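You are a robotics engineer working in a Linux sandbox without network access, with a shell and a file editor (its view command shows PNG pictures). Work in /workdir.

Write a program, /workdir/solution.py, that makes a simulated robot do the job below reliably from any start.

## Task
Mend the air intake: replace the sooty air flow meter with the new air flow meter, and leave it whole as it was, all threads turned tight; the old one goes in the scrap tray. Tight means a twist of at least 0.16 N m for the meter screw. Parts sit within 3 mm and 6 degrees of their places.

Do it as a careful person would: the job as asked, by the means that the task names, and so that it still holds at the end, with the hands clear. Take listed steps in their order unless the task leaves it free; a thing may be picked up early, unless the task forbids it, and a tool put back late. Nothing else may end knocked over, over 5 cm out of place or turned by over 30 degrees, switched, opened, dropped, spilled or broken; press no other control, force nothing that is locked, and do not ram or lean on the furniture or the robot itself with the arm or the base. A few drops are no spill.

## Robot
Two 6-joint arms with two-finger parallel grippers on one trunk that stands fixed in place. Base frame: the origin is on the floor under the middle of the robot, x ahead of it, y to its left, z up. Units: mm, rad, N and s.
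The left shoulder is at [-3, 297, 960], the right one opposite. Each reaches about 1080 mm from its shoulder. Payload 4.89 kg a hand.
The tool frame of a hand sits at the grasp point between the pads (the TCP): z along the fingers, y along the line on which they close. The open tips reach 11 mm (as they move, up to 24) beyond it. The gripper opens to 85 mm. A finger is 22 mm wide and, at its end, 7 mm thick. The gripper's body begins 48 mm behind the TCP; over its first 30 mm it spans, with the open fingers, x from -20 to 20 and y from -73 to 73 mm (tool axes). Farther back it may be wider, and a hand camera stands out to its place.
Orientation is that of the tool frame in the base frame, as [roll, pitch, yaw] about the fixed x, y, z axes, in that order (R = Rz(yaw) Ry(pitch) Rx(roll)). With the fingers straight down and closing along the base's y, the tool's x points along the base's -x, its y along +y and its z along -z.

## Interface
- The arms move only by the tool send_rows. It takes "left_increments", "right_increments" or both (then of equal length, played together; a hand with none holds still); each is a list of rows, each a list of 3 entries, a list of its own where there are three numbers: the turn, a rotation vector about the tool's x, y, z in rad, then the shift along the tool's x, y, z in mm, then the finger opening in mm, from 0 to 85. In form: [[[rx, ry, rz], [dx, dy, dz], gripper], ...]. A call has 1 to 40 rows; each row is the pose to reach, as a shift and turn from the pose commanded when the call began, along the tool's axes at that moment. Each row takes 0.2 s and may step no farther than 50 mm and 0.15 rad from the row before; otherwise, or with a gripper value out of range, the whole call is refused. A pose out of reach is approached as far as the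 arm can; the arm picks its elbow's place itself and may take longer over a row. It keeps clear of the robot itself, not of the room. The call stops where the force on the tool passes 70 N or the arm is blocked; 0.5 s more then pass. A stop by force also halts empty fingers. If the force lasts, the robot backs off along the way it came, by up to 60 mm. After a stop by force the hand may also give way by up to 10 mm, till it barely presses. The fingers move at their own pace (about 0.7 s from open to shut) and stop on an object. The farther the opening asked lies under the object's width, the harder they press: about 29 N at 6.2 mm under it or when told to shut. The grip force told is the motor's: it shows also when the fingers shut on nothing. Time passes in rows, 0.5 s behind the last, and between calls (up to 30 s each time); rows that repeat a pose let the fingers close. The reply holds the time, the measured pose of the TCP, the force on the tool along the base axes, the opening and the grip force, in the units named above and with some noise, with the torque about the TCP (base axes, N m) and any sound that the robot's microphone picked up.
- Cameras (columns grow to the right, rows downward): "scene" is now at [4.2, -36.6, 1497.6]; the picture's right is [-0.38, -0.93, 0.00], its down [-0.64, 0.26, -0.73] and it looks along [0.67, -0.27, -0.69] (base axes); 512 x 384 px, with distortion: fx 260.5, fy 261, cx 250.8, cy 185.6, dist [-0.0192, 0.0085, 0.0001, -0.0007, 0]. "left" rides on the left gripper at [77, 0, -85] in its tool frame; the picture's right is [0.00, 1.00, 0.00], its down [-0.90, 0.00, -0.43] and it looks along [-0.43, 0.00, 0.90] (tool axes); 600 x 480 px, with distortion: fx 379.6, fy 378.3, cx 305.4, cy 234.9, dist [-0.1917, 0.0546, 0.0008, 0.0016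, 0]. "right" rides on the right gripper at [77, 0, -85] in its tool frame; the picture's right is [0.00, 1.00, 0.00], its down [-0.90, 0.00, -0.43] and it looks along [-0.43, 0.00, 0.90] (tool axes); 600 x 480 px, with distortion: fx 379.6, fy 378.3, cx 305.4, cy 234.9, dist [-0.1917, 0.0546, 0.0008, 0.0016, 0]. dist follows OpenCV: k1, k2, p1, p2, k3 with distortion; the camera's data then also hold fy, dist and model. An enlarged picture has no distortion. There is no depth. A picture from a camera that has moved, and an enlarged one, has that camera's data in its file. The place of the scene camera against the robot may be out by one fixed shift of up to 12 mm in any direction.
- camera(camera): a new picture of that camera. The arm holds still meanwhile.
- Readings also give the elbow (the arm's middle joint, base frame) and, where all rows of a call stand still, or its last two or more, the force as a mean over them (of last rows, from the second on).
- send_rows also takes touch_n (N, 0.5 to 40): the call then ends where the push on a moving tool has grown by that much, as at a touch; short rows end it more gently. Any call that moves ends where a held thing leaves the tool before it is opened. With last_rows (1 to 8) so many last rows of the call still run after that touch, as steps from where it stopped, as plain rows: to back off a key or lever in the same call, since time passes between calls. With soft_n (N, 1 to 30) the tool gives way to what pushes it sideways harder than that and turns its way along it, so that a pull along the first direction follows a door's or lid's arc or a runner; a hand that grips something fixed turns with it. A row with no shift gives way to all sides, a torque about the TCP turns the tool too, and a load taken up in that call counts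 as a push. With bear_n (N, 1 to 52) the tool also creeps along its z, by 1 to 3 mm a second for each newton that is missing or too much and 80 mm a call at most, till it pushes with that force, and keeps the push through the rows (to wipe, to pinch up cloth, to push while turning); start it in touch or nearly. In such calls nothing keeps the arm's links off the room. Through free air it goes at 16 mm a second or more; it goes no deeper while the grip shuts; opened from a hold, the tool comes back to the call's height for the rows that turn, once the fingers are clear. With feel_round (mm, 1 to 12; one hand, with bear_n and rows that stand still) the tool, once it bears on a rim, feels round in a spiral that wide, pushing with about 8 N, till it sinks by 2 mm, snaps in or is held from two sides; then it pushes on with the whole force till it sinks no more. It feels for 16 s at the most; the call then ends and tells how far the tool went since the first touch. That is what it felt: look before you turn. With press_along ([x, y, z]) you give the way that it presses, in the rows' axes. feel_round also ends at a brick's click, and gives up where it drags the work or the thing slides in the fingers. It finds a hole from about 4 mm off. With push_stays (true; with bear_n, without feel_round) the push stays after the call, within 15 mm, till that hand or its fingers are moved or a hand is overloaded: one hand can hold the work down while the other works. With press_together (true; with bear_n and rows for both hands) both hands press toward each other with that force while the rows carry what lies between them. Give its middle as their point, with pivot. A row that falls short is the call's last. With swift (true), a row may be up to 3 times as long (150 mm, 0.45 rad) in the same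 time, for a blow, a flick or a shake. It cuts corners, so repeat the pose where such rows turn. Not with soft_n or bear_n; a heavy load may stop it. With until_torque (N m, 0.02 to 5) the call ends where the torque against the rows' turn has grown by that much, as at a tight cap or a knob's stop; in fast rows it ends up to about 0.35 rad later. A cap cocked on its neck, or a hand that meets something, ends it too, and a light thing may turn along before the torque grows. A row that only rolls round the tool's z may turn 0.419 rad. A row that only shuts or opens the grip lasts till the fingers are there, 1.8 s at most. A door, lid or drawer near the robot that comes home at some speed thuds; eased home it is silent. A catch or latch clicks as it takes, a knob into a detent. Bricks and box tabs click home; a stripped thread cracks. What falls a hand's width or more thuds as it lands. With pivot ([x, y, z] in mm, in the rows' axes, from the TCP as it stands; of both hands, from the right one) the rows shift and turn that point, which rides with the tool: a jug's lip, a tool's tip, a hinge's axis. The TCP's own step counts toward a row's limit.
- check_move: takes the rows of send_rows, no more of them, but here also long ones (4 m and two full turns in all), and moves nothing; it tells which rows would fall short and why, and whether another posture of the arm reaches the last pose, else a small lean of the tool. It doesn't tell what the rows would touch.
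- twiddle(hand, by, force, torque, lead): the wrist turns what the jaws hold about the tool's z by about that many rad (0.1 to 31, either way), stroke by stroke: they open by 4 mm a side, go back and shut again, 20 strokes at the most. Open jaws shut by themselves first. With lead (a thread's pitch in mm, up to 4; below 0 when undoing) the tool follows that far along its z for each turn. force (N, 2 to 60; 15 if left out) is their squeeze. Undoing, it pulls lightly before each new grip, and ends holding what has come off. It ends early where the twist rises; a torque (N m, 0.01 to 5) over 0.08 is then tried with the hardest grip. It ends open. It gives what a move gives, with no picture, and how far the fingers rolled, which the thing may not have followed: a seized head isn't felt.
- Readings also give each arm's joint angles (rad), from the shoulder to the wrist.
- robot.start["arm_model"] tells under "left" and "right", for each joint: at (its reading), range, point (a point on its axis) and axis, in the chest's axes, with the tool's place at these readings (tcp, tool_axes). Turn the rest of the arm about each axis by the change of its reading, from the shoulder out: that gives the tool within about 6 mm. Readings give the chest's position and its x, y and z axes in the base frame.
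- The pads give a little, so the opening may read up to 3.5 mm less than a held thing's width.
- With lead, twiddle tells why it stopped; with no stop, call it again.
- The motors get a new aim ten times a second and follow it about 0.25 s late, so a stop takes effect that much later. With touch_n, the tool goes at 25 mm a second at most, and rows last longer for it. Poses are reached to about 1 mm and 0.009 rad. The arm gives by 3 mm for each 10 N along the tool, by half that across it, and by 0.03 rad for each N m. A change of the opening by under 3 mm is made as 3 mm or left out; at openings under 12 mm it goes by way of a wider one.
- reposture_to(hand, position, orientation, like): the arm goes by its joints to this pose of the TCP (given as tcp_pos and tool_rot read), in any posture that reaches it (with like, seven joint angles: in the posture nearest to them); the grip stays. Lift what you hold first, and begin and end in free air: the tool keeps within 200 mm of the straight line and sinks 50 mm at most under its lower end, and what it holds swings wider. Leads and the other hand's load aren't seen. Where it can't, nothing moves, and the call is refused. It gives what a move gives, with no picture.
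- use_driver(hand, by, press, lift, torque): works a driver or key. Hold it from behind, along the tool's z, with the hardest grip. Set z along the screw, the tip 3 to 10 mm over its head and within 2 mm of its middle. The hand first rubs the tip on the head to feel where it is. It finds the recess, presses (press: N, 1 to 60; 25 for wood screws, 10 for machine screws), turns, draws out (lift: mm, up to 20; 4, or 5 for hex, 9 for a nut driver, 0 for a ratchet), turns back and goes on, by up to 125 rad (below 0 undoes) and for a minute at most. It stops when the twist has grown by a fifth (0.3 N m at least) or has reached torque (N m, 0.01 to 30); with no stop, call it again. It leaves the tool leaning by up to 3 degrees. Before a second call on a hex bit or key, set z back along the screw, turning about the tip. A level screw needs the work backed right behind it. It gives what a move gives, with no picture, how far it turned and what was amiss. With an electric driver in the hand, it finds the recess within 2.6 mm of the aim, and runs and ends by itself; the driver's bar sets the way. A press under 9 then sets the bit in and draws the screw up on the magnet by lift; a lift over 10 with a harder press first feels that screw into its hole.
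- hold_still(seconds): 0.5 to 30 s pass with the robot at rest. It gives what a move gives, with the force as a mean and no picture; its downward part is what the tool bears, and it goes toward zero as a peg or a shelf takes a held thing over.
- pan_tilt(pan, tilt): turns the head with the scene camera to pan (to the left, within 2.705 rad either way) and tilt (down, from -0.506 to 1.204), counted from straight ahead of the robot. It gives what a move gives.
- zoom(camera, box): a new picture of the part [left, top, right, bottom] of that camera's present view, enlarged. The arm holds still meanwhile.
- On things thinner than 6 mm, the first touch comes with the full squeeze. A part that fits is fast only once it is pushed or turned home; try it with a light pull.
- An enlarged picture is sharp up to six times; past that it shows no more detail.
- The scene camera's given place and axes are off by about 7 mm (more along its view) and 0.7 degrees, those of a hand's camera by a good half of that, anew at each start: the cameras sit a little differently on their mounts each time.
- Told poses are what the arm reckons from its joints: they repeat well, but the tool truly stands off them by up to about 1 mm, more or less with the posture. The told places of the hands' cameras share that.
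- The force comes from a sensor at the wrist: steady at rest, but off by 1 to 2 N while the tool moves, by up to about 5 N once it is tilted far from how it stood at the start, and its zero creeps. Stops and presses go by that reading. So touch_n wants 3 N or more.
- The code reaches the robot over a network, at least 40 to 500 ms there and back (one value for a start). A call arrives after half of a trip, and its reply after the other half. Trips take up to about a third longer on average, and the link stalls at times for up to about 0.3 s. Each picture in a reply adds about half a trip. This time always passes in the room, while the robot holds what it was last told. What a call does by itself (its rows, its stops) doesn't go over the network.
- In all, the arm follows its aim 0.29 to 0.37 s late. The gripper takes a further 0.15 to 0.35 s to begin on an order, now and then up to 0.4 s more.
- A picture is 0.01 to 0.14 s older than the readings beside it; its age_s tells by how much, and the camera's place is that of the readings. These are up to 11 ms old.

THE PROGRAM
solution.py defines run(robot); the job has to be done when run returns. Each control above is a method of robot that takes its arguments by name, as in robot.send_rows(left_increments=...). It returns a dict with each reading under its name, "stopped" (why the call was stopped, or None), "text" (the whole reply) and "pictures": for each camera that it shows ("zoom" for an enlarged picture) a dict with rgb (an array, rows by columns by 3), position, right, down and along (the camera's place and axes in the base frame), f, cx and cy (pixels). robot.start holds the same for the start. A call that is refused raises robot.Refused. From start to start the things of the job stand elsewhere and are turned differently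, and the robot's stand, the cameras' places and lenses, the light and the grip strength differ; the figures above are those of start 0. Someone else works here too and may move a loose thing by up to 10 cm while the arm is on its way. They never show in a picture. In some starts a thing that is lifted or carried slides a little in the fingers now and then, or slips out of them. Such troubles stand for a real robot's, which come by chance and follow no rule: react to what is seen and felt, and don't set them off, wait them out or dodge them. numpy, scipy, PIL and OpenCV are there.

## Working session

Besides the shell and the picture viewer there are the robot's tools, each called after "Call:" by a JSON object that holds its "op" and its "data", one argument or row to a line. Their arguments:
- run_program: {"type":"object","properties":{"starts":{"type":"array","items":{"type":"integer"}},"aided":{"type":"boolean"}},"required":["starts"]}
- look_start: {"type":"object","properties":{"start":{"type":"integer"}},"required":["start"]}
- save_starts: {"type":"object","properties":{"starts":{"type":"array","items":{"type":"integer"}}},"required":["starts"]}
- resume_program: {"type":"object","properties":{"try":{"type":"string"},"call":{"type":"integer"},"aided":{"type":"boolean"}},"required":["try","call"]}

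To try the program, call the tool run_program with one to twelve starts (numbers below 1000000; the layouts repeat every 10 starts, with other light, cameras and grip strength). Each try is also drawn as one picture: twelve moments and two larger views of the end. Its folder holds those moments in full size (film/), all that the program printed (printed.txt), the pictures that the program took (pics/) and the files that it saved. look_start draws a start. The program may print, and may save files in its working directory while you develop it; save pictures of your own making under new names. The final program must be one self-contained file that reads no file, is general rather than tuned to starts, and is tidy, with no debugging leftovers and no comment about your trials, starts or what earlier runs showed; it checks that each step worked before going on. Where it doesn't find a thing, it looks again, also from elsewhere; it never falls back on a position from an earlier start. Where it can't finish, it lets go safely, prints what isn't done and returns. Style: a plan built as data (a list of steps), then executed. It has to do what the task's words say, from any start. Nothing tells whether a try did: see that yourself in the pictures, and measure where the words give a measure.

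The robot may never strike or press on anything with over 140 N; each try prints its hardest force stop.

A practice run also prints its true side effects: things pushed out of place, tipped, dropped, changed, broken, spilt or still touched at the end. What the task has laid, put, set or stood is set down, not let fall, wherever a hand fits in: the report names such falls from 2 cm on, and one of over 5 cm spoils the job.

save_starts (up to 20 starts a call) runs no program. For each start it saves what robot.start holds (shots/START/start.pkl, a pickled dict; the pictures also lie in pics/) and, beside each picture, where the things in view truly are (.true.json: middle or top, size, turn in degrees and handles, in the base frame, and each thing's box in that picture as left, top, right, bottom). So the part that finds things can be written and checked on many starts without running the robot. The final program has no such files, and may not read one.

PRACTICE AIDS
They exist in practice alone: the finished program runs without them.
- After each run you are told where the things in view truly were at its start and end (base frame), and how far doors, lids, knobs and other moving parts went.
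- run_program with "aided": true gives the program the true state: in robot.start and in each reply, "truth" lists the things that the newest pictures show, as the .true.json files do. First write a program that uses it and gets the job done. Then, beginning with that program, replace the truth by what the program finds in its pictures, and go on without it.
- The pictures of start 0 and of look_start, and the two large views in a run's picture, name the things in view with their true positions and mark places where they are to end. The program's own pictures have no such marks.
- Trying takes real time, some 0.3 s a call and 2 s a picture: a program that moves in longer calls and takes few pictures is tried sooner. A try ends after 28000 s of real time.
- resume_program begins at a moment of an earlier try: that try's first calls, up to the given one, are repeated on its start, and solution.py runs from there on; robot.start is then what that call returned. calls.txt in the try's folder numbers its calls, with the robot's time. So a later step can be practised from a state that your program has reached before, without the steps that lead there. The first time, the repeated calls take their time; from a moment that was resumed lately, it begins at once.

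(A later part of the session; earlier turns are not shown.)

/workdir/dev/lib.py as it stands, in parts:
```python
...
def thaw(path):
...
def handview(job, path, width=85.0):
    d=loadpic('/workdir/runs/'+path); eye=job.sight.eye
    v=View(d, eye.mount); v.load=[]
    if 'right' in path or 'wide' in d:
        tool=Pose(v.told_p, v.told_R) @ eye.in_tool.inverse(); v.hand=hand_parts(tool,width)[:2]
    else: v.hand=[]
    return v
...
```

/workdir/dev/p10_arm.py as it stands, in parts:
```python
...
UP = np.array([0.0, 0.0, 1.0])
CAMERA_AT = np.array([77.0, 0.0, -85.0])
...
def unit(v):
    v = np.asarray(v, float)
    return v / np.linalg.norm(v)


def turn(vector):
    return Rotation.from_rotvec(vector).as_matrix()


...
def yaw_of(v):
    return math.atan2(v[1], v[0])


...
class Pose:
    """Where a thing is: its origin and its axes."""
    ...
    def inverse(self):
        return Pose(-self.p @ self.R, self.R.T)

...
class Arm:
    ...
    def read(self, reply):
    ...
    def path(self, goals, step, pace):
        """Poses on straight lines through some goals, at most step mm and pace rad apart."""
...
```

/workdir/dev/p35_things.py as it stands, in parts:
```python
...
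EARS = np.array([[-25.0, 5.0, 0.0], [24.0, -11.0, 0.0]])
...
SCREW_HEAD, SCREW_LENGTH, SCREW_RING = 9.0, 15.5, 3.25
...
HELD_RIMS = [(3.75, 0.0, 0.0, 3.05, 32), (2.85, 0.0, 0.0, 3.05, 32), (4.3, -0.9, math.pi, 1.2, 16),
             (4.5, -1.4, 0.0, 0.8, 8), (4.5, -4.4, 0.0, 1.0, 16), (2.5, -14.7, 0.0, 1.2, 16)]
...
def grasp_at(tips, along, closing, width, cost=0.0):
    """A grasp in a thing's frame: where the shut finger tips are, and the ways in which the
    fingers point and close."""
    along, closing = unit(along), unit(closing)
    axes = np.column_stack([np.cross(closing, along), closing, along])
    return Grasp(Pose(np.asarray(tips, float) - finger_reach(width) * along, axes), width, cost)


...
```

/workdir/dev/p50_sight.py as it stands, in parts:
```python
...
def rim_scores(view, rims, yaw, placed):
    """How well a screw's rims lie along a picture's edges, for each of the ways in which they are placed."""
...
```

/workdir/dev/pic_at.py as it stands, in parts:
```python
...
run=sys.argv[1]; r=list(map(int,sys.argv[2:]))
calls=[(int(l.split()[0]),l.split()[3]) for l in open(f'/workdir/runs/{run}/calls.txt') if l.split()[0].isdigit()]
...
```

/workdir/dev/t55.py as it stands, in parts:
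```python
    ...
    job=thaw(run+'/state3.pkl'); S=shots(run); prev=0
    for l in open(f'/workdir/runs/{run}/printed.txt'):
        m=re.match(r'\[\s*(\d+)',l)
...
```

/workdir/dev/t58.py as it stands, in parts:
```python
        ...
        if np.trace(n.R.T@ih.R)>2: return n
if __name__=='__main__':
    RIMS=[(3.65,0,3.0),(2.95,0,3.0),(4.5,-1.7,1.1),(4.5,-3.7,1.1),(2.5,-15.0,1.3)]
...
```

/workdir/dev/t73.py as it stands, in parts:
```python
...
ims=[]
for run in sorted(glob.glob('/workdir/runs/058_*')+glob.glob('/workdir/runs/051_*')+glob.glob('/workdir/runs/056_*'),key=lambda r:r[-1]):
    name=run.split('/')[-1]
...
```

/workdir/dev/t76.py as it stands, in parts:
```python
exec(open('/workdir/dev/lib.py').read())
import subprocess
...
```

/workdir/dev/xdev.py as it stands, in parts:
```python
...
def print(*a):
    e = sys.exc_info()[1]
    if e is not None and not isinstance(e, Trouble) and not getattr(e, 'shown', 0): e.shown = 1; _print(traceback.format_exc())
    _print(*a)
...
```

```bash
cd /workdir && cat dev/t64.py; cat dev/pic_at.py; grep -h "inspect_screw" -A6 runs/060_start139/printed.txt | cut -c1-170 | head -70
```

```text
exec(open('/workdir/dev/t58.py').read().split('\nif __name__')[0])
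S=[match_screw(h[1],h[2],nominal(h[3]))[2] for g in range(0,len(H),4) for h in H[g+1:g+3]]
print(np.round(np.percentile(S,[0,5,25,50,100]),2))
job=thaw('056_start220/state9.pkl'); v=handview(job,'056_start220/pics/440_zoom.png')
tool=Pose([605.4,-175.6,847.2],Rotation.from_euler('xyz',[-3.14,-0.005,-1.049]).as_matrix())
print(nominal(H[0][3]), match_screw(v,tool,nominal(H[0][3])))
"""pic_at.py run lo hi ... : picture files taken between these call numbers"""
import sys,glob,re
run=sys.argv[1]; r=list(map(int,sys.argv[2:]))
calls=[(int(l.split()[0]),l.split()[3]) for l in open(f'/workdir/runs/{run}/calls.txt') if l.split()[0].isdigit()]
shots=[n for n,name in calls if name in('zoom','camera')]
files=[f for f in sorted(glob.glob(f'/workdir/runs/{run}/pics/*.png'),key=lambda f:int(f.split('/')[-1].split('_')[0])) if '/000_' not in f]
if len(shots)!=len(files): print('mismatch',len(shots),len(files),file=sys.stderr)
print(' '.join(f for n,f in zip(shots,files) if any(a<=n<=b for a,b in zip(r[::2],r[1::2]))))
[ 256  457.6]   inspect_screw [] -> [[-0.   -0.14 -0.  ], [1.06 0.5  0.84], 0.32]  
[ 258  461.4]        stop: stopped in row 9 (right hand): the force on the tool changed by as much as was asked; the commanded pose now lies on the row's line, as far alo
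[ 258  461.4]   feel [P([ 625.   -132.21  823.5 ] y32.5 t172.0), 3.00, 1.00] -> 4.81 r p=[ 625.7 -132.3  828.3] f=[-0.9 -0.9  0.8] m=[ 0.12 -0.11  0.  ] w=8.9 q5=2.82 
[ 261  465.8]        stop: stopped in row 9 (right hand): the force on the tool changed by as much as was asked; the commanded pose now lies on the row's line, as far alo
[ 261  465.8]   feel [P([ 626.   -131.57  823.66] y32.5 t172.0), 3.00, 1.00] -> 4.70 r p=[ 625.9 -132.4  828.3] f=[-0.9 -0.3  0.4] m=[ 0.06 -0.12 -0.01] w=8.9 q5=2.82 
[ 264  469.2]        stop: stopped in row 4 (right hand): the force on the tool changed by as much as was asked; the commanded pose now lies on the row's line, as far alo
[ 264  469.2]   feel [P([ 624.   -132.85  823.33] y32.5 t172.0), 3.00, 1.00] -> 9.81 r p=[ 623.1 -132.6  833.1] f=[-0.1 -0.6  0.3] m=[ 0.08 -0.01 -0.01] w=8.9 q5=2.82 
--
[ 312  541.9]   inspect_screw [] -> [[0.   0.14 0.  ], [-0.24  0.25 -0.18], 0.70]  
[ 314  545.3]        stop: stopped in row 6 (right hand): the force on the tool changed by as much as was asked; the commanded pose now lies on the row's line, as far alo
[ 314  545.3]   feel [P([ 625.32 -131.42  823.16] y32.6 t180.0), 3.00, 1.00] -> 7.86 r p=[ 625.2 -130.8  831. ] f=[-0.7 -0.6  1. ] m=[ 0.1  -0.1  -0.01] w=8.9 q5=2.84 
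[ 317  549.8]   feel [P([ 626.33 -130.78  823.16] y32.6 t180.0), 3.00, 1.00] -> -0.24 r p=[ 626.7 -131.   822.9] f=[0.  0.2 0.5] m=[-0.01 -0.02 -0.01] w=8.9 q5=2.83 
[ 318  551.3]   grip [20.00] -> 19.70 r p=[ 626.6 -130.9  823. ] f=[-0.3 -0.1  0.8] m=[ 0.04 -0.06 -0.01] w=19.7 q5=2.84 
[ 319  552.8] insert_screw [P([ 598.12 -135.27  790.68] y-164.6 t0.0), 0] -> None  
[ 322  554.9] see_loose_screw [P([ 598.12 -135.27  790.68] y-164.6 t0.0), 0] -> [ 624.17 -131.73  805.68]  
--
[ 340  587.9]   inspect_screw [] -> [[0. 0. 0.], [-0.23  0.   -0.19], 0.86]  
[ 342  592.7]        stop: stopped in row 11 (right hand): the force on the tool changed by as much as was asked; the commanded pose now lies on the row's line, as far al
[ 342  592.7]   feel [P([ 567.92 -134.88  822.9 ] y-159.1 t180.0), 3.00, 1.00] -> 0.11 r p=[ 568.6 -134.4  823. ] f=[-1.  -0.4  1.1] m=[ 0.07 -0.13  0.  ] w=9.2 q5=-0.08 
[ 343  594.0]   grip [20.00] -> 19.70 r p=[ 568.7 -134.4  823. ] f=[-0.9 -0.3  0.7] m=[ 0.06 -0.13  0.  ] w=19.7 q5=-0.08 
[ 344  595.4] insert_screw [P([ 598.28 -135.07  790.68] y-159.1 t0.0), 1] -> None  
[ 347  599.0] see_loose_screw [P([ 598.28 -135.07  790.68] y-159.1 t0.0), 1] -> [ 573.1  -133.49  805.68]  
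[ 347  599.0] ==== 11 stand the old meter in the meter stand
--
[ 383  665.5]   inspect_screw [] -> [[0. 0. 0.], [-0.35  0.25 -0.28], 0.76]  
[ 385  670.5]        stop: stopped in row 11 (right hand): the force on the tool changed by as much as was asked; the commanded pose now lies on the row's line, as far al
[ 385  670.5]   feel [P([642.38 -57.19 822.2 ] y119.7 t180.0), 3.00, 1.00] -> -0.40 r p=[642.6 -57.4 821.8] f=[-0.2 -0.4  0.7] m=[ 0.08 -0.04 -0.01] w=8.9 q5=1.41 
[ 386  671.8]   grip [20.00] -> 20.50 r p=[642.6 -57.4 821.8] f=[-0.3 -0.5  0.6] m=[ 0.06 -0.06  0.  ] w=20.5 q5=1.41 
[ 387  673.2] insert_screw [P([652.03 -84.18 790.68] y-60.3 t0.0), 0] -> None  
[ 390  674.8] see_loose_screw [P([652.03 -84.18 790.68] y-60.3 t0.0), 0] -> [644.86 -60.52 805.68]  
[ 390  674.8] ==== 13 park the second screw in the old meter
--
[ 408  704.9]   inspect_screw [] -> [[0. 0. 0.], [0.12 0.   0.09], 0.75]  
[ 410  709.4]   feel [P([ 656.03 -113.57  822.9 ] y-60.5 t180.0), 3.00, 1.00] -> 0.01 r p=[ 655.9 -113.7  822.9] f=[-0.4 -0.5  0.5] m=[ 0.08 -0.06 -0.01] w=9.2 q5=-1.82 
[ 411  710.6]   grip [20.00] -> 19.70 r p=[ 655.9 -113.7  823. ] f=[-0.7 -0.4  0.6] m=[ 0.06 -0.11  0.  ] w=19.7 q5=-1.82 
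[ 412  712.1] insert_screw [P([652.19 -84.44 790.68] y-60.5 t0.0), 1] -> None  
[ 415  718.3] see_loose_screw [P([652.19 -84.44 790.68] y-60.5 t0.0), 1] -> [ 655.25 -110.77  805.68]  
[ 415  718.3] ==== 14 push the new meter home
[ 421  725.6] find_near [new meter] -> P([ 598.53 -135.06  790.68] y-159.4 t0.0)  
--
[ 452  786.9]   inspect_screw [] -> [[0.   0.07 0.  ], [-0.47  0.5  -0.37], 0.65]  
[ 454  791.9]        stop: stopped in row 12 (right hand): the force on the tool changed by as much as was asked; the commanded pose now lies on the row's line, as far al
[ 454  791.9]   feel [P([ 796.72 -244.83  868.3 ] y134.8 t180.0), 3.00, 1.00] -> -1.49 r p=[ 796.7 -245.3  866.8] f=[-1.2 -0.5  1.4] m=[ 0.08 -0.06 -0.02] w=8.9 q5=0.84 
[ 455  793.2]   grip [20.00] -> 19.70 r p=[ 796.7 -245.3  866.8] f=[-0.8 -0.4  1.3] m=[ 0.07 -0.11 -0.01] w=19.7 q5=0.84 
[ 456  794.6] insert_screw [P([ 813.26 -268.6   835.68] y-45.2 t0.0), 0] -> None  
[ 459  796.2] see_loose_screw [P([ 813.26 -268.6   835.68] y-45.2 t0.0), 0] -> [ 799.29 -247.34  850.68]  
[ 459  796.2] ==== 16 set the second screw in the new meter
--
[ 471  815.5]   inspect_screw [] -> [[-0.   -0.03 -0.  ], [-0.59  0.5  -0.46], 0.62]  
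[ 473  819.9]   feel [P([ 824.3  -295.35  868.2 ] y-45.2 t180.0), 3.00, 1.00] -> -0.20 r p=[ 824.4 -295.4  868. ] f=[-1.2 -1.5  0.8] m=[ 0.06 -0.08 -0.01] w=9.2 q5=-2.37 
[ 474  821.1]   grip [20.00] -> 19.70 r p=[ 824.4 -295.3  868. ] f=[-0.7 -0.4  0.8] m=[ 0.07 -0.11 -0.01] w=19.7 q5=-2.37 
[ 475  822.6] insert_screw [P([ 813.26 -268.6   835.68] y-45.2 t0.0), 1] -> None  
[ 478  828.4] see_loose_screw [P([ 813.26 -268.6   835.68] y-45.2 t0.0), 1] -> [ 822.6  -293.2   850.68]  
[ 478  828.4] ==== 17 drive the first screw tight
[ 485  839.3] find_near [driver] -> P([446.05  39.98 805.68] y59.5 t0.3)  
```

```bash
cd /workdir && for d in runs/060_* runs/058_*; do echo $d; grep -h "inspect_screw" $d/printed.txt | cut -c1-130; done | head -180
```

```text
runs/060_start132
[ 256  496.9]   inspect_screw [] -> [[0. 0. 0.], [-0.47  0.5  -0.37], 0.54]  
[ 281  549.4]   inspect_screw [] -> [[0. 0. 0.], [0.   0.25 0.  ], 0.80]  
[ 323  633.8]   inspect_screw [] -> [[0. 0. 0.], [-0.47  0.5  -0.37], 0.69]  
[ 348  677.5]   inspect_screw [] -> [[0. 0. 0.], [-0.82  0.5  -0.65], 0.79]  
[ 395  777.5]   inspect_screw [] -> [[0. 0. 0.], [-0.7   0.5  -0.56], 0.68]  
[ 414  808.9]   inspect_screw [] -> [[0. 0. 0.], [-0.47  0.5  -0.37], 0.82]  
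runs/060_start133
[ 226  468.5]   inspect_screw [] -> [[0. 0. 0.], [0.12 0.5  0.09], 0.75]  
[ 254  520.9]   inspect_screw [] -> [[0. 0. 0.], [-0.59 -0.5  -0.47], 0.70]  
[ 296  601.2]   inspect_screw [] -> [[0.   0.03 0.  ], [-0.12  0.25 -0.09], 0.57]  
[ 321  651.5]   inspect_screw [] -> [[-0.   -0.03 -0.  ], [0.  0.5 0. ], 0.73]  
[ 365  741.0]   inspect_screw [] -> [[0. 0. 0.], [-0.35  0.25 -0.28], 0.71]  
[ 384  773.0]   inspect_screw [] -> [[0. 0. 0.], [-0.82  0.5  -0.65], 0.79]  
runs/060_start134
[ 249  512.8]   inspect_screw [] -> [[0. 0. 0.], [0.59 0.   0.47], 0.76]  
[ 274  569.3]   inspect_screw [] -> [[0. 0. 0.], [-0.59 -0.5  -0.47], 0.84]  
[ 316  660.1]   inspect_screw [] -> [[0. 0. 0.], [-0.94 -0.5  -0.75], 0.73]  
[ 341  706.8]   inspect_screw [] -> [[0. 0. 0.], [ 0.   -0.25  0.  ], 0.81]  
[ 385  802.1]   inspect_screw [] -> [[0. 0. 0.], [-0.12 -0.5  -0.09], 0.75]  
[ 404  837.6]   inspect_screw [] -> [[0. 0. 0.], [-0.24 -0.25 -0.19], 0.80]  
runs/060_start135
[ 208  389.6]   inspect_screw [] -> [[0. 0. 0.], [0.  0.5 0. ], 0.75]  
[ 233  432.5]   inspect_screw [] -> [[0. 0. 0.], [-0.35  0.   -0.28], 0.85]  
[ 275  509.4]   inspect_screw [] -> [[0. 0. 0.], [-0.12  0.   -0.09], 0.85]  
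[ 300  547.4]   inspect_screw [] -> [[0. 0. 0.], [-0.47  0.5  -0.37], 0.76]  
[ 347  636.1]   inspect_screw [] -> [[0. 0. 0.], [ 0.23 -0.25  0.19], 0.66]  
[ 366  665.1]   inspect_screw [] -> [[-0.   -0.03 -0.  ], [-0.35  0.5  -0.28], 0.58]  
runs/060_start136
[ 227  462.3]   inspect_screw [] -> [[-0.   -0.03 -0.  ], [0.24 0.25 0.19], 0.70]  
[ 252  508.2]   inspect_screw [] -> [[-0.   -0.03 -0.  ], [-0.23  0.5  -0.19], 0.65]  
[ 294  589.4]   inspect_screw [] -> [[0. 0. 0.], [-0.35  0.5  -0.28], 0.83]  
[ 319  630.5]   inspect_screw [] -> [[0. 0. 0.], [ 0.   -0.25  0.  ], 0.76]  
[ 366  724.5]   inspect_screw [] -> [[0.   0.03 0.  ], [0.  0.5 0. ], 0.53]  
[ 385  756.9]   inspect_screw [] -> [[0. 0. 0.], [-0.47  0.   -0.37], 0.74]  
runs/060_start137
[ 209  423.9]   inspect_screw [] -> [[0. 0. 0.], [-0.82  0.25 -0.66], 0.79]  
[ 234  478.6]   inspect_screw [] -> [[-0.   -0.03 -0.  ], [-0.59  0.   -0.47], 0.73]  
[ 277  568.9]   inspect_screw [] -> [[0. 0. 0.], [-0.47 -0.25 -0.37], 0.76]  
[ 302  615.6]   inspect_screw [] -> [[0. 0. 0.], [-0.71  0.5  -0.56], 0.84]  
[ 346  710.1]   inspect_screw [] -> [[0. 0. 0.], [-0.94  0.   -0.74], 0.73]  
[ 365  745.2]   inspect_screw [] -> [[0. 0. 0.], [-0.82  0.25 -0.65], 0.86]  
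runs/060_start138
[ 208  403.5]   inspect_screw [] -> [[0. 0. 0.], [0.59 0.5  0.46], 0.51]  
[ 233  451.9]   inspect_screw [] -> [[0. 0. 0.], [0. 0. 0.], 0.84]  
[ 275  528.6]   inspect_screw [] -> [[0. 0. 0.], [-0.24 -0.25 -0.19], 0.75]  
[ 300  567.1]   inspect_screw [] -> [[-0.   -0.03 -0.  ], [-0.24  0.25 -0.19], 0.85]  
[ 344  653.8]   inspect_screw [] -> [[0. 0. 0.], [-0.12  0.   -0.09], 0.73]  
[ 363  683.1]   inspect_screw [] -> [[0. 0. 0.], [-0.24  0.5  -0.19], 0.73]  
runs/060_start139
[ 256  457.6]   inspect_screw [] -> [[-0.   -0.14 -0.  ], [1.06 0.5  0.84], 0.32]  
[ 312  541.9]   inspect_screw [] -> [[0.   0.14 0.  ], [-0.24  0.25 -0.18], 0.70]  
[ 340  587.9]   inspect_screw [] -> [[0. 0. 0.], [-0.23  0.   -0.19], 0.86]  
[ 383  665.5]   inspect_screw [] -> [[0. 0. 0.], [-0.35  0.25 -0.28], 0.76]  
[ 408  704.9]   inspect_screw [] -> [[0. 0. 0.], [0.12 0.   0.09], 0.75]  
[ 452  786.9]   inspect_screw [] -> [[0.   0.07 0.  ], [-0.47  0.5  -0.37], 0.65]  
[ 471  815.5]   inspect_screw [] -> [[-0.   -0.03 -0.  ], [-0.59  0.5  -0.46], 0.62]  
runs/060_start140
[ 211  435.5]   inspect_screw [] -> [[0. 0. 0.], [-0.59  0.25 -0.46], 0.85]  
[ 239  492.0]   inspect_screw [] -> [[0. 0. 0.], [ 0.23 -0.25  0.19], 0.75]  
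[ 281  573.5]   inspect_screw [] -> [[0. 0. 0.], [ 0.12 -0.25  0.09], 0.84]  
[ 306  624.8]   inspect_screw [] -> [[0. 0. 0.], [-0.71  0.   -0.56], 0.85]  
[ 350  717.3]   inspect_screw [] -> [[0. 0. 0.], [-0.71 -0.5  -0.56], 0.73]  
[ 369  749.9]   inspect_screw [] -> [[-0.   -0.03 -0.  ], [-0.35 -0.5  -0.28], 0.72]  
runs/060_start141
[ 303  481.1]   inspect_screw [] -> [[0. 0. 0.], [0.  0.5 0. ], 0.75]  
[ 328  524.7]   inspect_screw [] -> [[0. 0. 0.], [-1.29  0.5  -1.03], 0.71]  
[ 370  602.9]   inspect_screw [] -> [[0. 0. 0.], [-0.12  0.5  -0.09], 0.75]  
[ 395  647.3]   inspect_screw [] -> [[-0.   -0.07 -0.  ], [-0.59  0.5  -0.47], 0.52]  
[ 439  730.3]   inspect_screw [] -> [[0. 0. 0.], [-0.59  0.5  -0.47], 0.49]  
[ 458  762.6]   inspect_screw [] -> [[0. 0. 0.], [-1.3   0.5  -1.02], 0.72]  
runs/060_start142
[ 227  419.7]   inspect_screw [] -> [[0. 0. 0.], [0. 0. 0.], 0.79]  
[ 252  463.0]   inspect_screw [] -> [[0. 0. 0.], [-0.23  0.   -0.19], 0.84]  
[ 294  542.5]   inspect_screw [] -> [[0. 0. 0.], [-0.12  0.25 -0.09], 0.78]  
[ 319  586.0]   inspect_screw [] -> [[0. 0. 0.], [-0.59  0.5  -0.47], 0.79]  
[ 363  670.4]   inspect_screw [] -> [[0. 0. 0.], [-0.12  0.   -0.09], 0.69]  
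[ 382  703.1]   inspect_screw [] -> [[-0.   -0.03 -0.  ], [-0.47  0.25 -0.37], 0.76]  
runs/060_start147
[ 209  422.1]   inspect_screw [] -> [[0. 0. 0.], [0.12 0.25 0.09], 0.89]  
[ 234  474.1]   inspect_screw [] -> [[0. 0. 0.], [-0.12  0.5  -0.09], 0.56]  
[ 276  558.9]   inspect_screw [] -> [[0. 0. 0.], [-0.47  0.5  -0.37], 0.64]  
[ 301  601.0]   inspect_screw [] -> [[0. 0. 0.], [-0.47  0.5  -0.37], 0.78]  
[ 345  690.3]   inspect_screw [] -> [[0.  0.1 0. ], [-0.23  0.5  -0.19], 0.44]  
[ 364  722.2]   inspect_screw [] -> [[0. 0. 0.], [-0.59  0.25 -0.47], 0.89]  
runs/058_start120
[ 209  436.2]   inspect_screw [] -> [[0.   0.03 0.  ], [-0.12  0.   -0.09], 0.80]  
[ 234  496.1]   inspect_screw [] -> [[0. 0. 0.], [0. 0. 0.], 0.83]  
[ 277  591.4]   inspect_screw [] -> [[0. 0. 0.], [-0.7   0.5  -0.56], 0.82]  
[ 302  640.7]   inspect_screw [] -> [[0. 0. 0.], [0.   0.25 0.  ], 0.87]  
[ 349  746.3]   inspect_screw [] -> [[0. 0. 0.], [-0.12  0.25 -0.09], 0.79]  
[ 368  779.1]   inspect_screw [] -> [[0. 0. 0.], [0.  0.5 0. ], 0.75]  
runs/058_start121
[ 197  341.7]   inspect_screw [] -> [[0.   0.14 0.  ], [0.24 0.5  0.19], 0.48]  
[ 566  821.0]   inspect_screw [] -> [[0. 0. 0.], [0.24 0.5  0.19], 0.74]  
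[ 620  903.2]   inspect_screw [] -> [[-0.   -0.31 -0.  ], [0.47 0.5  0.37], 0.66]  
[ 645  939.5]   inspect_screw [] -> [[0. 0. 0.], [0.  0.5 0. ], 0.70]  
[ 695 1026.0]   inspect_screw [] -> [[0. 0. 0.], [-0.24  0.5  -0.19], 0.51]  
[ 714 1054.7]   inspect_screw [] -> [[0. 0. 0.], [0.23 0.5  0.19], 0.74]  
runs/058_start122
runs/058_start123
[ 225  420.0]   inspect_screw [] -> [[0. 0. 0.], [0.35 0.   0.28], 0.75]  
[ 253  466.6]   inspect_screw [] -> [[0. 0. 0.], [-0.71  0.25 -0.56], 0.77]  
[ 295  538.1]   inspect_screw [] -> [[0. 0. 0.], [-0.59  0.   -0.47], 0.76]  
[ 320  582.8]   inspect_screw [] -> [[-0.   -0.03 -0.  ], [-0.23  0.25 -0.19], 0.75]  
[ 364  664.2]   inspect_screw [] -> [[0. 0. 0.], [-0.82  0.25 -0.65], 0.81]  
[ 383  691.9]   inspect_screw [] -> [[0. 0. 0.], [0.   0.25 0.  ], 0.76]  
runs/058_start124
[ 252  528.3]   inspect_screw [] -> [[0. 0. 0.], [0.12 0.   0.09], 0.75]  
[ 277  571.7]   inspect_screw [] -> [[0. 0. 0.], [-0.24 -0.25 -0.19], 0.83]  
[ 325  675.0]   inspect_screw [] -> [[0. 0. 0.], [-0.7  -0.25 -0.56], 0.82]  
[ 353  731.0]   inspect_screw [] -> [[0. 0. 0.], [-0.12  0.25 -0.09], 0.78]  
[ 397  823.7]   inspect_screw [] -> [[0. 0. 0.], [-0.47 -0.25 -0.37], 0.70]  
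[ 416  855.6]   inspect_screw [] -> [[-0.   -0.03 -0.  ], [-0.35  0.   -0.28], 0.77]  
runs/058_start125
[ 209  415.7]   inspect_screw [] -> [[-0.   -0.03 -0.  ], [-0.59 -0.5  -0.47], 0.73]  
[ 234  460.7]   inspect_screw [] -> [[0. 0. 0.], [0.12 0.   0.09], 0.82]  
[ 277  540.5]   inspect_screw [] -> [[0. 0. 0.], [-0.35  0.   -0.28], 0.74]  
[ 302  580.5]   inspect_screw [] -> [[0. 0. 0.], [-0.59  0.   -0.46], 0.76]  
[ 346  665.2]   inspect_screw [] -> [[0. 0. 0.], [-0.47  0.   -0.37], 0.77]  
[ 365  694.9]   inspect_screw [] -> [[0. 0. 0.], [-0.59 -0.25 -0.47], 0.72]  
runs/058_start126
[ 232  431.4]   inspect_screw [] -> [[-0.   -0.03 -0.  ], [ 0.71 -0.5   0.56], 0.74]  
[ 257  473.6]   inspect_screw [] -> [[-0.   -0.03 -0.  ], [-0.12 -0.5  -0.09], 0.87]  
[ 300  550.2]   inspect_screw [] -> [[0. 0. 0.], [ 0.47 -0.5   0.37], 0.69]  
[ 325  592.1]   inspect_screw [] -> [[-0.   -0.03 -0.  ], [-0.82 -0.5  -0.65], 0.76]  
[ 369  669.8]   inspect_screw [] -> [[0. 0. 0.], [ 0.  -0.5  0. ], 0.75]  
[ 388  698.7]   inspect_screw [] -> [[0. 0. 0.], [0. 0. 0.], 0.76]  
runs/058_start127
[ 209  385.6]   inspect_screw [] -> [[0. 0. 0.], [-0.12  0.25 -0.09], 0.82]  
[ 240  435.1]   inspect_screw [] -> [[0. 0. 0.], [-0.47  0.   -0.37], 0.78]  
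[ 289  527.9]   inspect_screw [] -> [[0. 0. 0.], [-0.23 -0.25 -0.19], 0.83]  
[ 314  569.7]   inspect_screw [] -> [[0. 0. 0.], [-0.35  0.   -0.28], 0.82]  
[ 358  656.8]   inspect_screw [] -> [[0. 0. 0.], [-0.23  0.   -0.19], 0.75]  
[ 380  690.9]   inspect_screw [] -> [[0. 0. 0.], [-0.23  0.5  -0.19], 0.84]  
runs/058_start128
[ 220  503.0]   inspect_screw [] -> [[-0.   -0.03 -0.  ], [0.47 0.25 0.37], 0.85]  
[ 248  563.0]   inspect_screw [] -> [[0.   0.14 0.  ], [-0.35 -0.5  -0.28], 0.45]  
[ 305  689.4]   inspect_screw [] -> [[-0.   -0.07 -0.  ], [-0.12 -0.5  -0.09], 0.42]  
[ 330  749.1]   inspect_screw [] -> [[0. 0. 0.], [0.47 0.25 0.37], 0.85]  
[ 374  855.1]   inspect_screw [] -> [[0. 0. 0.], [-0.23 -0.25 -0.19], 0.78]  
[ 393  893.7]   inspect_screw [] -> [[-0.   -0.03 -0.  ], [0.  0.5 0. ], 0.76]  
runs/058_start129
[ 208  411.7]   inspect_screw [] -> [[-0.   -0.07 -0.  ], [0.59 0.5  0.47], 0.33]  
[ 233  458.8]   inspect_screw [] -> [[0. 0. 0.], [-0.23  0.5  -0.19], 0.84]  
[ 276  542.9]   inspect_screw [] -> [[0. 0. 0.], [-0.12  0.5  -0.09], 0.64]  
[ 301  588.1]   inspect_screw [] -> [[-0.   -0.03 -0.  ], [-0.12  0.5  -0.09], 0.51]  
[ 345  678.5]   inspect_screw [] -> [[0. 0. 0.], [0.12 0.5  0.09], 0.60]  
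[ 367  713.9]   inspect_screw [] -> [[0. 0. 0.], [-0.12  0.5  -0.09], 0.87]  
runs/058_start130
[ 215  455.6]   inspect_screw [] -> [[0. 0. 0.], [-0.47  0.   -0.37], 0.78]  
[ 240  501.2]   inspect_screw [] -> [[0. 0. 0.], [ 0.12 -0.25  0.09], 0.82]  
[ 283  586.3]   inspect_screw [] -> [[0. 0. 0.], [-0.35  0.   -0.28], 0.77]  
[ 308  639.0]   inspect_screw [] -> [[0. 0. 0.], [-0.35  0.   -0.28], 0.86]  
[ 352  734.2]   inspect_screw [] -> [[0. 0. 0.], [-0.59  0.25 -0.46], 0.74]  
[ 371  767.9]   inspect_screw [] -> [[0.   0.03 0.  ], [-0.59  0.   -0.46], 0.84]  
runs/058_start131
[ 211  477.4]   inspect_screw [] -> [[0. 0. 0.], [-0.12  0.   -0.09], 0.78]  
[ 245  541.2]   inspect_screw [] -> [[0. 0. 0.], [0.24 0.25 0.19], 0.81]  
[ 290  636.9]   inspect_screw [] -> [[0. 0. 0.], [-0.12  0.   -0.09], 0.74]  
[ 315  689.2]   inspect_screw [] -> [[0. 0. 0.], [-0.35  0.25 -0.28], 0.89]  
[ 359  789.1]   inspect_screw [] -> [[0. 0. 0.], [-0.59 -0.25 -0.47], 0.74]  
[ 378  826.2]   inspect_screw [] -> [[0. 0. 0.], [-0.12  0.25 -0.09], 0.81]  
```

```bash
cd /workdir/dev && cat p25_eye.py; cat > t77.py <<'EOF'
exec(open('/workdir/dev/lib.py').read())
import subprocess, re, os
from multiprocessing import Pool
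def match2(view, tool, noted, half=1.25, n=11):
    closing = np.array([0.0, 1.0, 0.0])
    tries = np.array(list(itertools.product(np.radians(np.arange(-24, 25, 2)), np.arange(-6, 6, 0.15), np.linspace(-half, half, n))))
    turns, shifts = np.outer(tries[:, 0], closing), tries[:, 1:] @ [np.cross(closing, unit(noted.p - CAMERA_AT)), closing]
    axes, origins = (turn(turns) @ noted.R).transpose(0, 2, 1), (noted.p + shifts)[:, None]
    scores = rim_scores(view, HELD_RIMS, yaw_of(noted.R[0]), lambda points: tool(points @ axes + origins))
    return np.r_[np.degrees(tries[scores.argmax(),0]), tries[scores.argmax(),1:], scores.max()]
def work(run):
    out=[]
    try: job=thaw(run+'/state9.pkl')
    except Exception: return out
    k=0
    for l in open(f'/workdir/runs/{run}/printed.txt'):
        if '====' in l: k=1 if 'second' in l else 0
        if 'inspect_screw' in l:
            n=int(l[1:5])
            fs=subprocess.run(['python3','/workdir/dev/pic_at.py',run,str(n),str(n)],capture_output=True,text=True).stdout.split()
            if not fs: continue
            v=handview(job,fs[0].split('runs/')[1])
            # tool from the enlarged picture: position of camera + the wide camera's axes unknown -> use calls
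            out.append((run,n,k,fs[0]))
    return out
if __name__=='__main__':
    runs=[os.path.basename(d) for d in sorted(glob.glob('/workdir/runs/060_*')+glob.glob('/workdir/runs/058_*'))]
    print(work(runs[-1]))
    print(open('/workdir/runs/'+runs[-1]+'/calls.txt').read().splitlines()[205:210])
    print(open(work(runs[-1])[0][3].replace('.png','.json')).read())
EOF
python3 t77.py; sed -n 1,30p t58.py
```

```text
class Eye:
    """A camera of the robot; arm is the arm that carries it, if any."""

    def __init__(self, robot, name, arm=None):
        self.robot, self.name, self.arm = robot, name, arm
        self.mount = np.zeros(6)
        self.wide = View(robot.start["pictures"][name], self.mount)
        if arm:
            self.in_tool = arm.tool.inverse() @ Pose(self.wide.told_p, self.wide.told_R)

    def view(self, picture):
        view = View(picture, self.mount)
        arm = self.arm
        view.hand = hand_parts(arm.tool, arm.width)[:2] if arm else []
        view.load = [(arm.tool @ arm.load.in_hand)(part) for part in arm.load.parts] if arm and arm.load else []
        return view

    def picture(self):
        picture = self.robot.camera(camera=self.name)["pictures"][self.name]
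        self.wide = self.view(picture)
        return self.view(picture)

    def look(self, target, half):
        """An enlarged picture of what lies within half mm of target."""
        wide = self.wide
        if self.arm:
            camera = self.arm.tool @ self.in_tool
            wide.told_p, wide.told_R = camera.p, camera.R
        wide.remount(self.mount)
        angles = np.linspace(0, 2 * math.pi, 12, endpoint=False)
        ray = unit(target - wide.p)
        right = unit(np.cross(wide.R[:, 1], ray))
        rim = target + half * (np.outer(np.cos(angles), right) + np.outer(np.sin(angles), np.cross(ray, right)))
        pixels = wide.project(rim)
        low, high = pixels.min(axis=0), pixels.max(axis=0)
        extent = np.minimum(np.maximum(high - low, wide.size / 8), wide.size)
        low = np.clip((low + high - extent) / 2, 0, wide.size - extent)
        box = [float(x) for x in np.r_[low, low + extent]]
        return self.view(self.robot.zoom(camera=self.name, box=box)["pictures"]["zoom"])
[('060_start147', 209, 0, '/workdir/runs/060_start147/pics/247_zoom.png'), ('060_start147', 234, 1, '/workdir/runs/060_start147/pics/274_zoom.png'), ('060_start147', 276, 0, '/workdir/runs/060_start147/pics/319_zoom.png'), ('060_start147', 301, 1, '/workdir/runs/060_start147/pics/345_zoom.png'), ('060_start147', 345, 0, '/workdir/runs/060_start147/pics/391_zoom.png'), ('060_start147', 364, 1, '/workdir/runs/060_start147/pics/411_zoom.png')]
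['206 416.2 s send_rows', '207 416.5 s check_move', '208 422.1 s send_rows', '209 422.3 s zoom', '210 424.0 s send_rows']
{"position": [740.4, -137.7, 932.5], "right": [-0.8692, -0.4945, -0.004], "down": [-0.4486, 0.7848, 0.4276], "along": [-0.2083, 0.3733, -0.904], "f": 1482.8, "cx": 313.7, "cy": -97.6, "age_s": 0.042}
exec(open('/workdir/dev/t57.py').read().split("if __name__")[0])
H=list(held())
def rims(RIMS, toward):
    pts=[];nrm=[]
    for r,z,half in RIMS:
        for a in np.linspace(-half,half,24,endpoint=True):
            pts.append(r*heading(toward+a)+z*UP); nrm.append(heading(toward+a+math.pi/2))
    return np.array(pts),np.array(nrm)
def measure(view, tool, noted, RIMS, cap=0.12, feat=brightness):
    image=feat(view); scale=view.scale(tool(20*UP))
    image=cv2.GaussianBlur(image,(0,0),0.1*scale)
    gx,gy=(cv2.Sobel(image,cv2.CV_32F,a,1-a)/8*scale*0.3 for a in (1,0))
    toward=yaw_of(noted.R[0]) 
    P,T=rims(RIMS,toward)
    ray=unit(noted.p-CAMERA_AT); across=np.cross([0,1,0],ray)
    def score(X):
        X=np.atleast_2d(X)
        R=tool.R@turn(np.outer(X[:,0],[0,1,0]))@noted.R
        o=tool(noted.p+np.outer(X[:,1],across)+np.outer(X[:,2],[0,1,0])+np.outer(X[:,3],ray))
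        W=np.einsum('nij,pj->npi',R,P)+o[:,None]
        t=view.project(W+0.1*np.einsum('nij,pj->npi',R,T))-view.project(W); t/=np.linalg.norm(t,axis=-1,keepdims=True)
        a,b=view.sample(gx,W),view.sample(gy,W)
        s=np.abs(a*t[...,1]-b*t[...,0])-np.abs(a*t[...,0]+b*t[...,1])
        return np.tanh(s/cap).mean(axis=1)
    X=np.array(list(itertools.product(np.radians(np.arange(-32,33,2)),np.arange(-7,7,0.15),(-0.3,0,0.3),(0,))))
    s=score(X); x=X[s.argmax()]
    X2=x+np.array(list(itertools.product(np.radians(np.arange(-3,3.1,1)),np.arange(-.21,.22,0.07),np.arange(-.3,.31,0.1),np.arange(-6,6.1,1.5))))
    s2=score(X2); x=X2[s2.argmax()]
    far=s[np.abs(X[:,0]-x[0])>0.13].max()
    return Pose(noted.p+x[1]*across+x[2]*np.array([0,1,0])+x[3]*ray, turn([0,x[0],0])@noted.R), x, s2.max(), far, P
```

```bash
cd /workdir/dev && python3 - <<'EOF'
s=open('t77.py').read()
s=s.replace("""            # tool from the enlarged picture: position of camera + the wide camera's axes unknown -> use calls
            out.append((run,n,k,fs[0]))""","""            tool=Pose(v.told_p, v.told_R) @ job.sight.eye.in_tool.inverse()
            outward=math.copysign(1.0, EARS[k][0]); noted=grasp_at([3.5 * outward, 0, -7.5], -UP, [0, -outward, 0], SCREW_HEAD).tool.inverse()
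            out.append((run,n,fs[0],match2(v,tool,noted,0.5,5),match2(v,tool,noted,1.25,11),match2(v,tool,noted,1.875,16)))""")
s=s[:s.index("    print(work(runs[-1]))")]+"""    with Pool(4) as p: R=sum(p.map(work,runs),[])
    pickle.dump(R,open('/tmp/r77.pkl','wb'))
    for r in R:
        if abs(r[3][0])>3 or abs(r[4][0])>3 or r[3][3]<0.55 or abs(r[4][2])>1.1: print(r[0],r[1],*r[3:])
    for i in (3,4,5): print(np.percentile([r[i][3] for r in R],[0,2,5,25,50]), np.percentile([r[i][2] for r in R],[0,2,50,98,100]))
"""
open('t77.py','w').write(s)
EOF
nproc; time python3 t77.py
```

```text
2
058_start121 620 [-18.      0.3     0.25    0.662] [-18.      0.3     0.25    0.662] [-18.      0.3     0.125   0.639]
058_start128 305 [ 0.    -0.15  -0.5    0.538] [ 0.    -0.15  -1.     0.793] [ 0.    -0.15  -0.875  0.798]
058_start129 208 [0.    0.15  0.5   0.445] [0.    0.15  0.75  0.693] [0.    0.    0.875 0.703]
060_start132 256 [0.    0.    0.5   0.523] [0.    0.    0.75  0.751] [2.    0.    0.875 0.741]
060_start132 281 [0.    0.75  0.5   0.538] [0.    0.6   1.    0.798] [0.    0.6   0.875 0.771]
060_start132 323 [2.   0.   0.5  0.54] [0.    0.    1.    0.716] [2.    0.    0.875 0.719]
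060_start132 395 [ 4.    -1.2    0.5    0.463] [ 0.    -1.2    1.     0.626] [ 0.    -1.2    0.875  0.655]
060_start136 227 [-6.     0.     0.5    0.401] [ 0.    -0.3    1.     0.731] [-2.    -0.3    0.875  0.678]
060_start136 252 [-2.   -0.9   0.5   0.59] [-4.    -0.75   1.     0.768] [-2.    -0.75   1.125  0.786]
060_start136 294 [-2.    -0.9    0.5    0.482] [ 0.    -0.75   0.75   0.778] [ 0.    -0.75   0.875  0.793]
060_start136 319 [ 0.    -0.15   0.5    0.536] [ 0.    -0.15   1.     0.798] [ 0.    -0.15   0.875  0.795]
060_start136 366 [ 2.    -0.75   0.5    0.486] [ 2.    -0.9    1.     0.754] [ 0.    -0.75   0.875  0.731]
060_start136 385 [ 0.    -0.9    0.5    0.545] [ 0.    -0.9    0.75   0.739] [ 0.    -0.9    0.625  0.734]
060_start139 452 [ 4.    -0.3    0.5    0.657] [ 4.    -0.3    0.5    0.657] [ 2.    -0.3    0.375  0.649]
[0.401 0.478 0.538 0.692 0.758] [-0.5 -0.5  0.   0.5  0.5]
[0.567 0.644 0.678 0.737 0.776] [-1.   -0.75  0.    1.    1.  ]
[0.572 0.641 0.676 0.732 0.776] [-0.875 -0.875  0.125  0.875  1.125]
real	2m10.985s
user	3m30.350s
sys	0m38.807s
```

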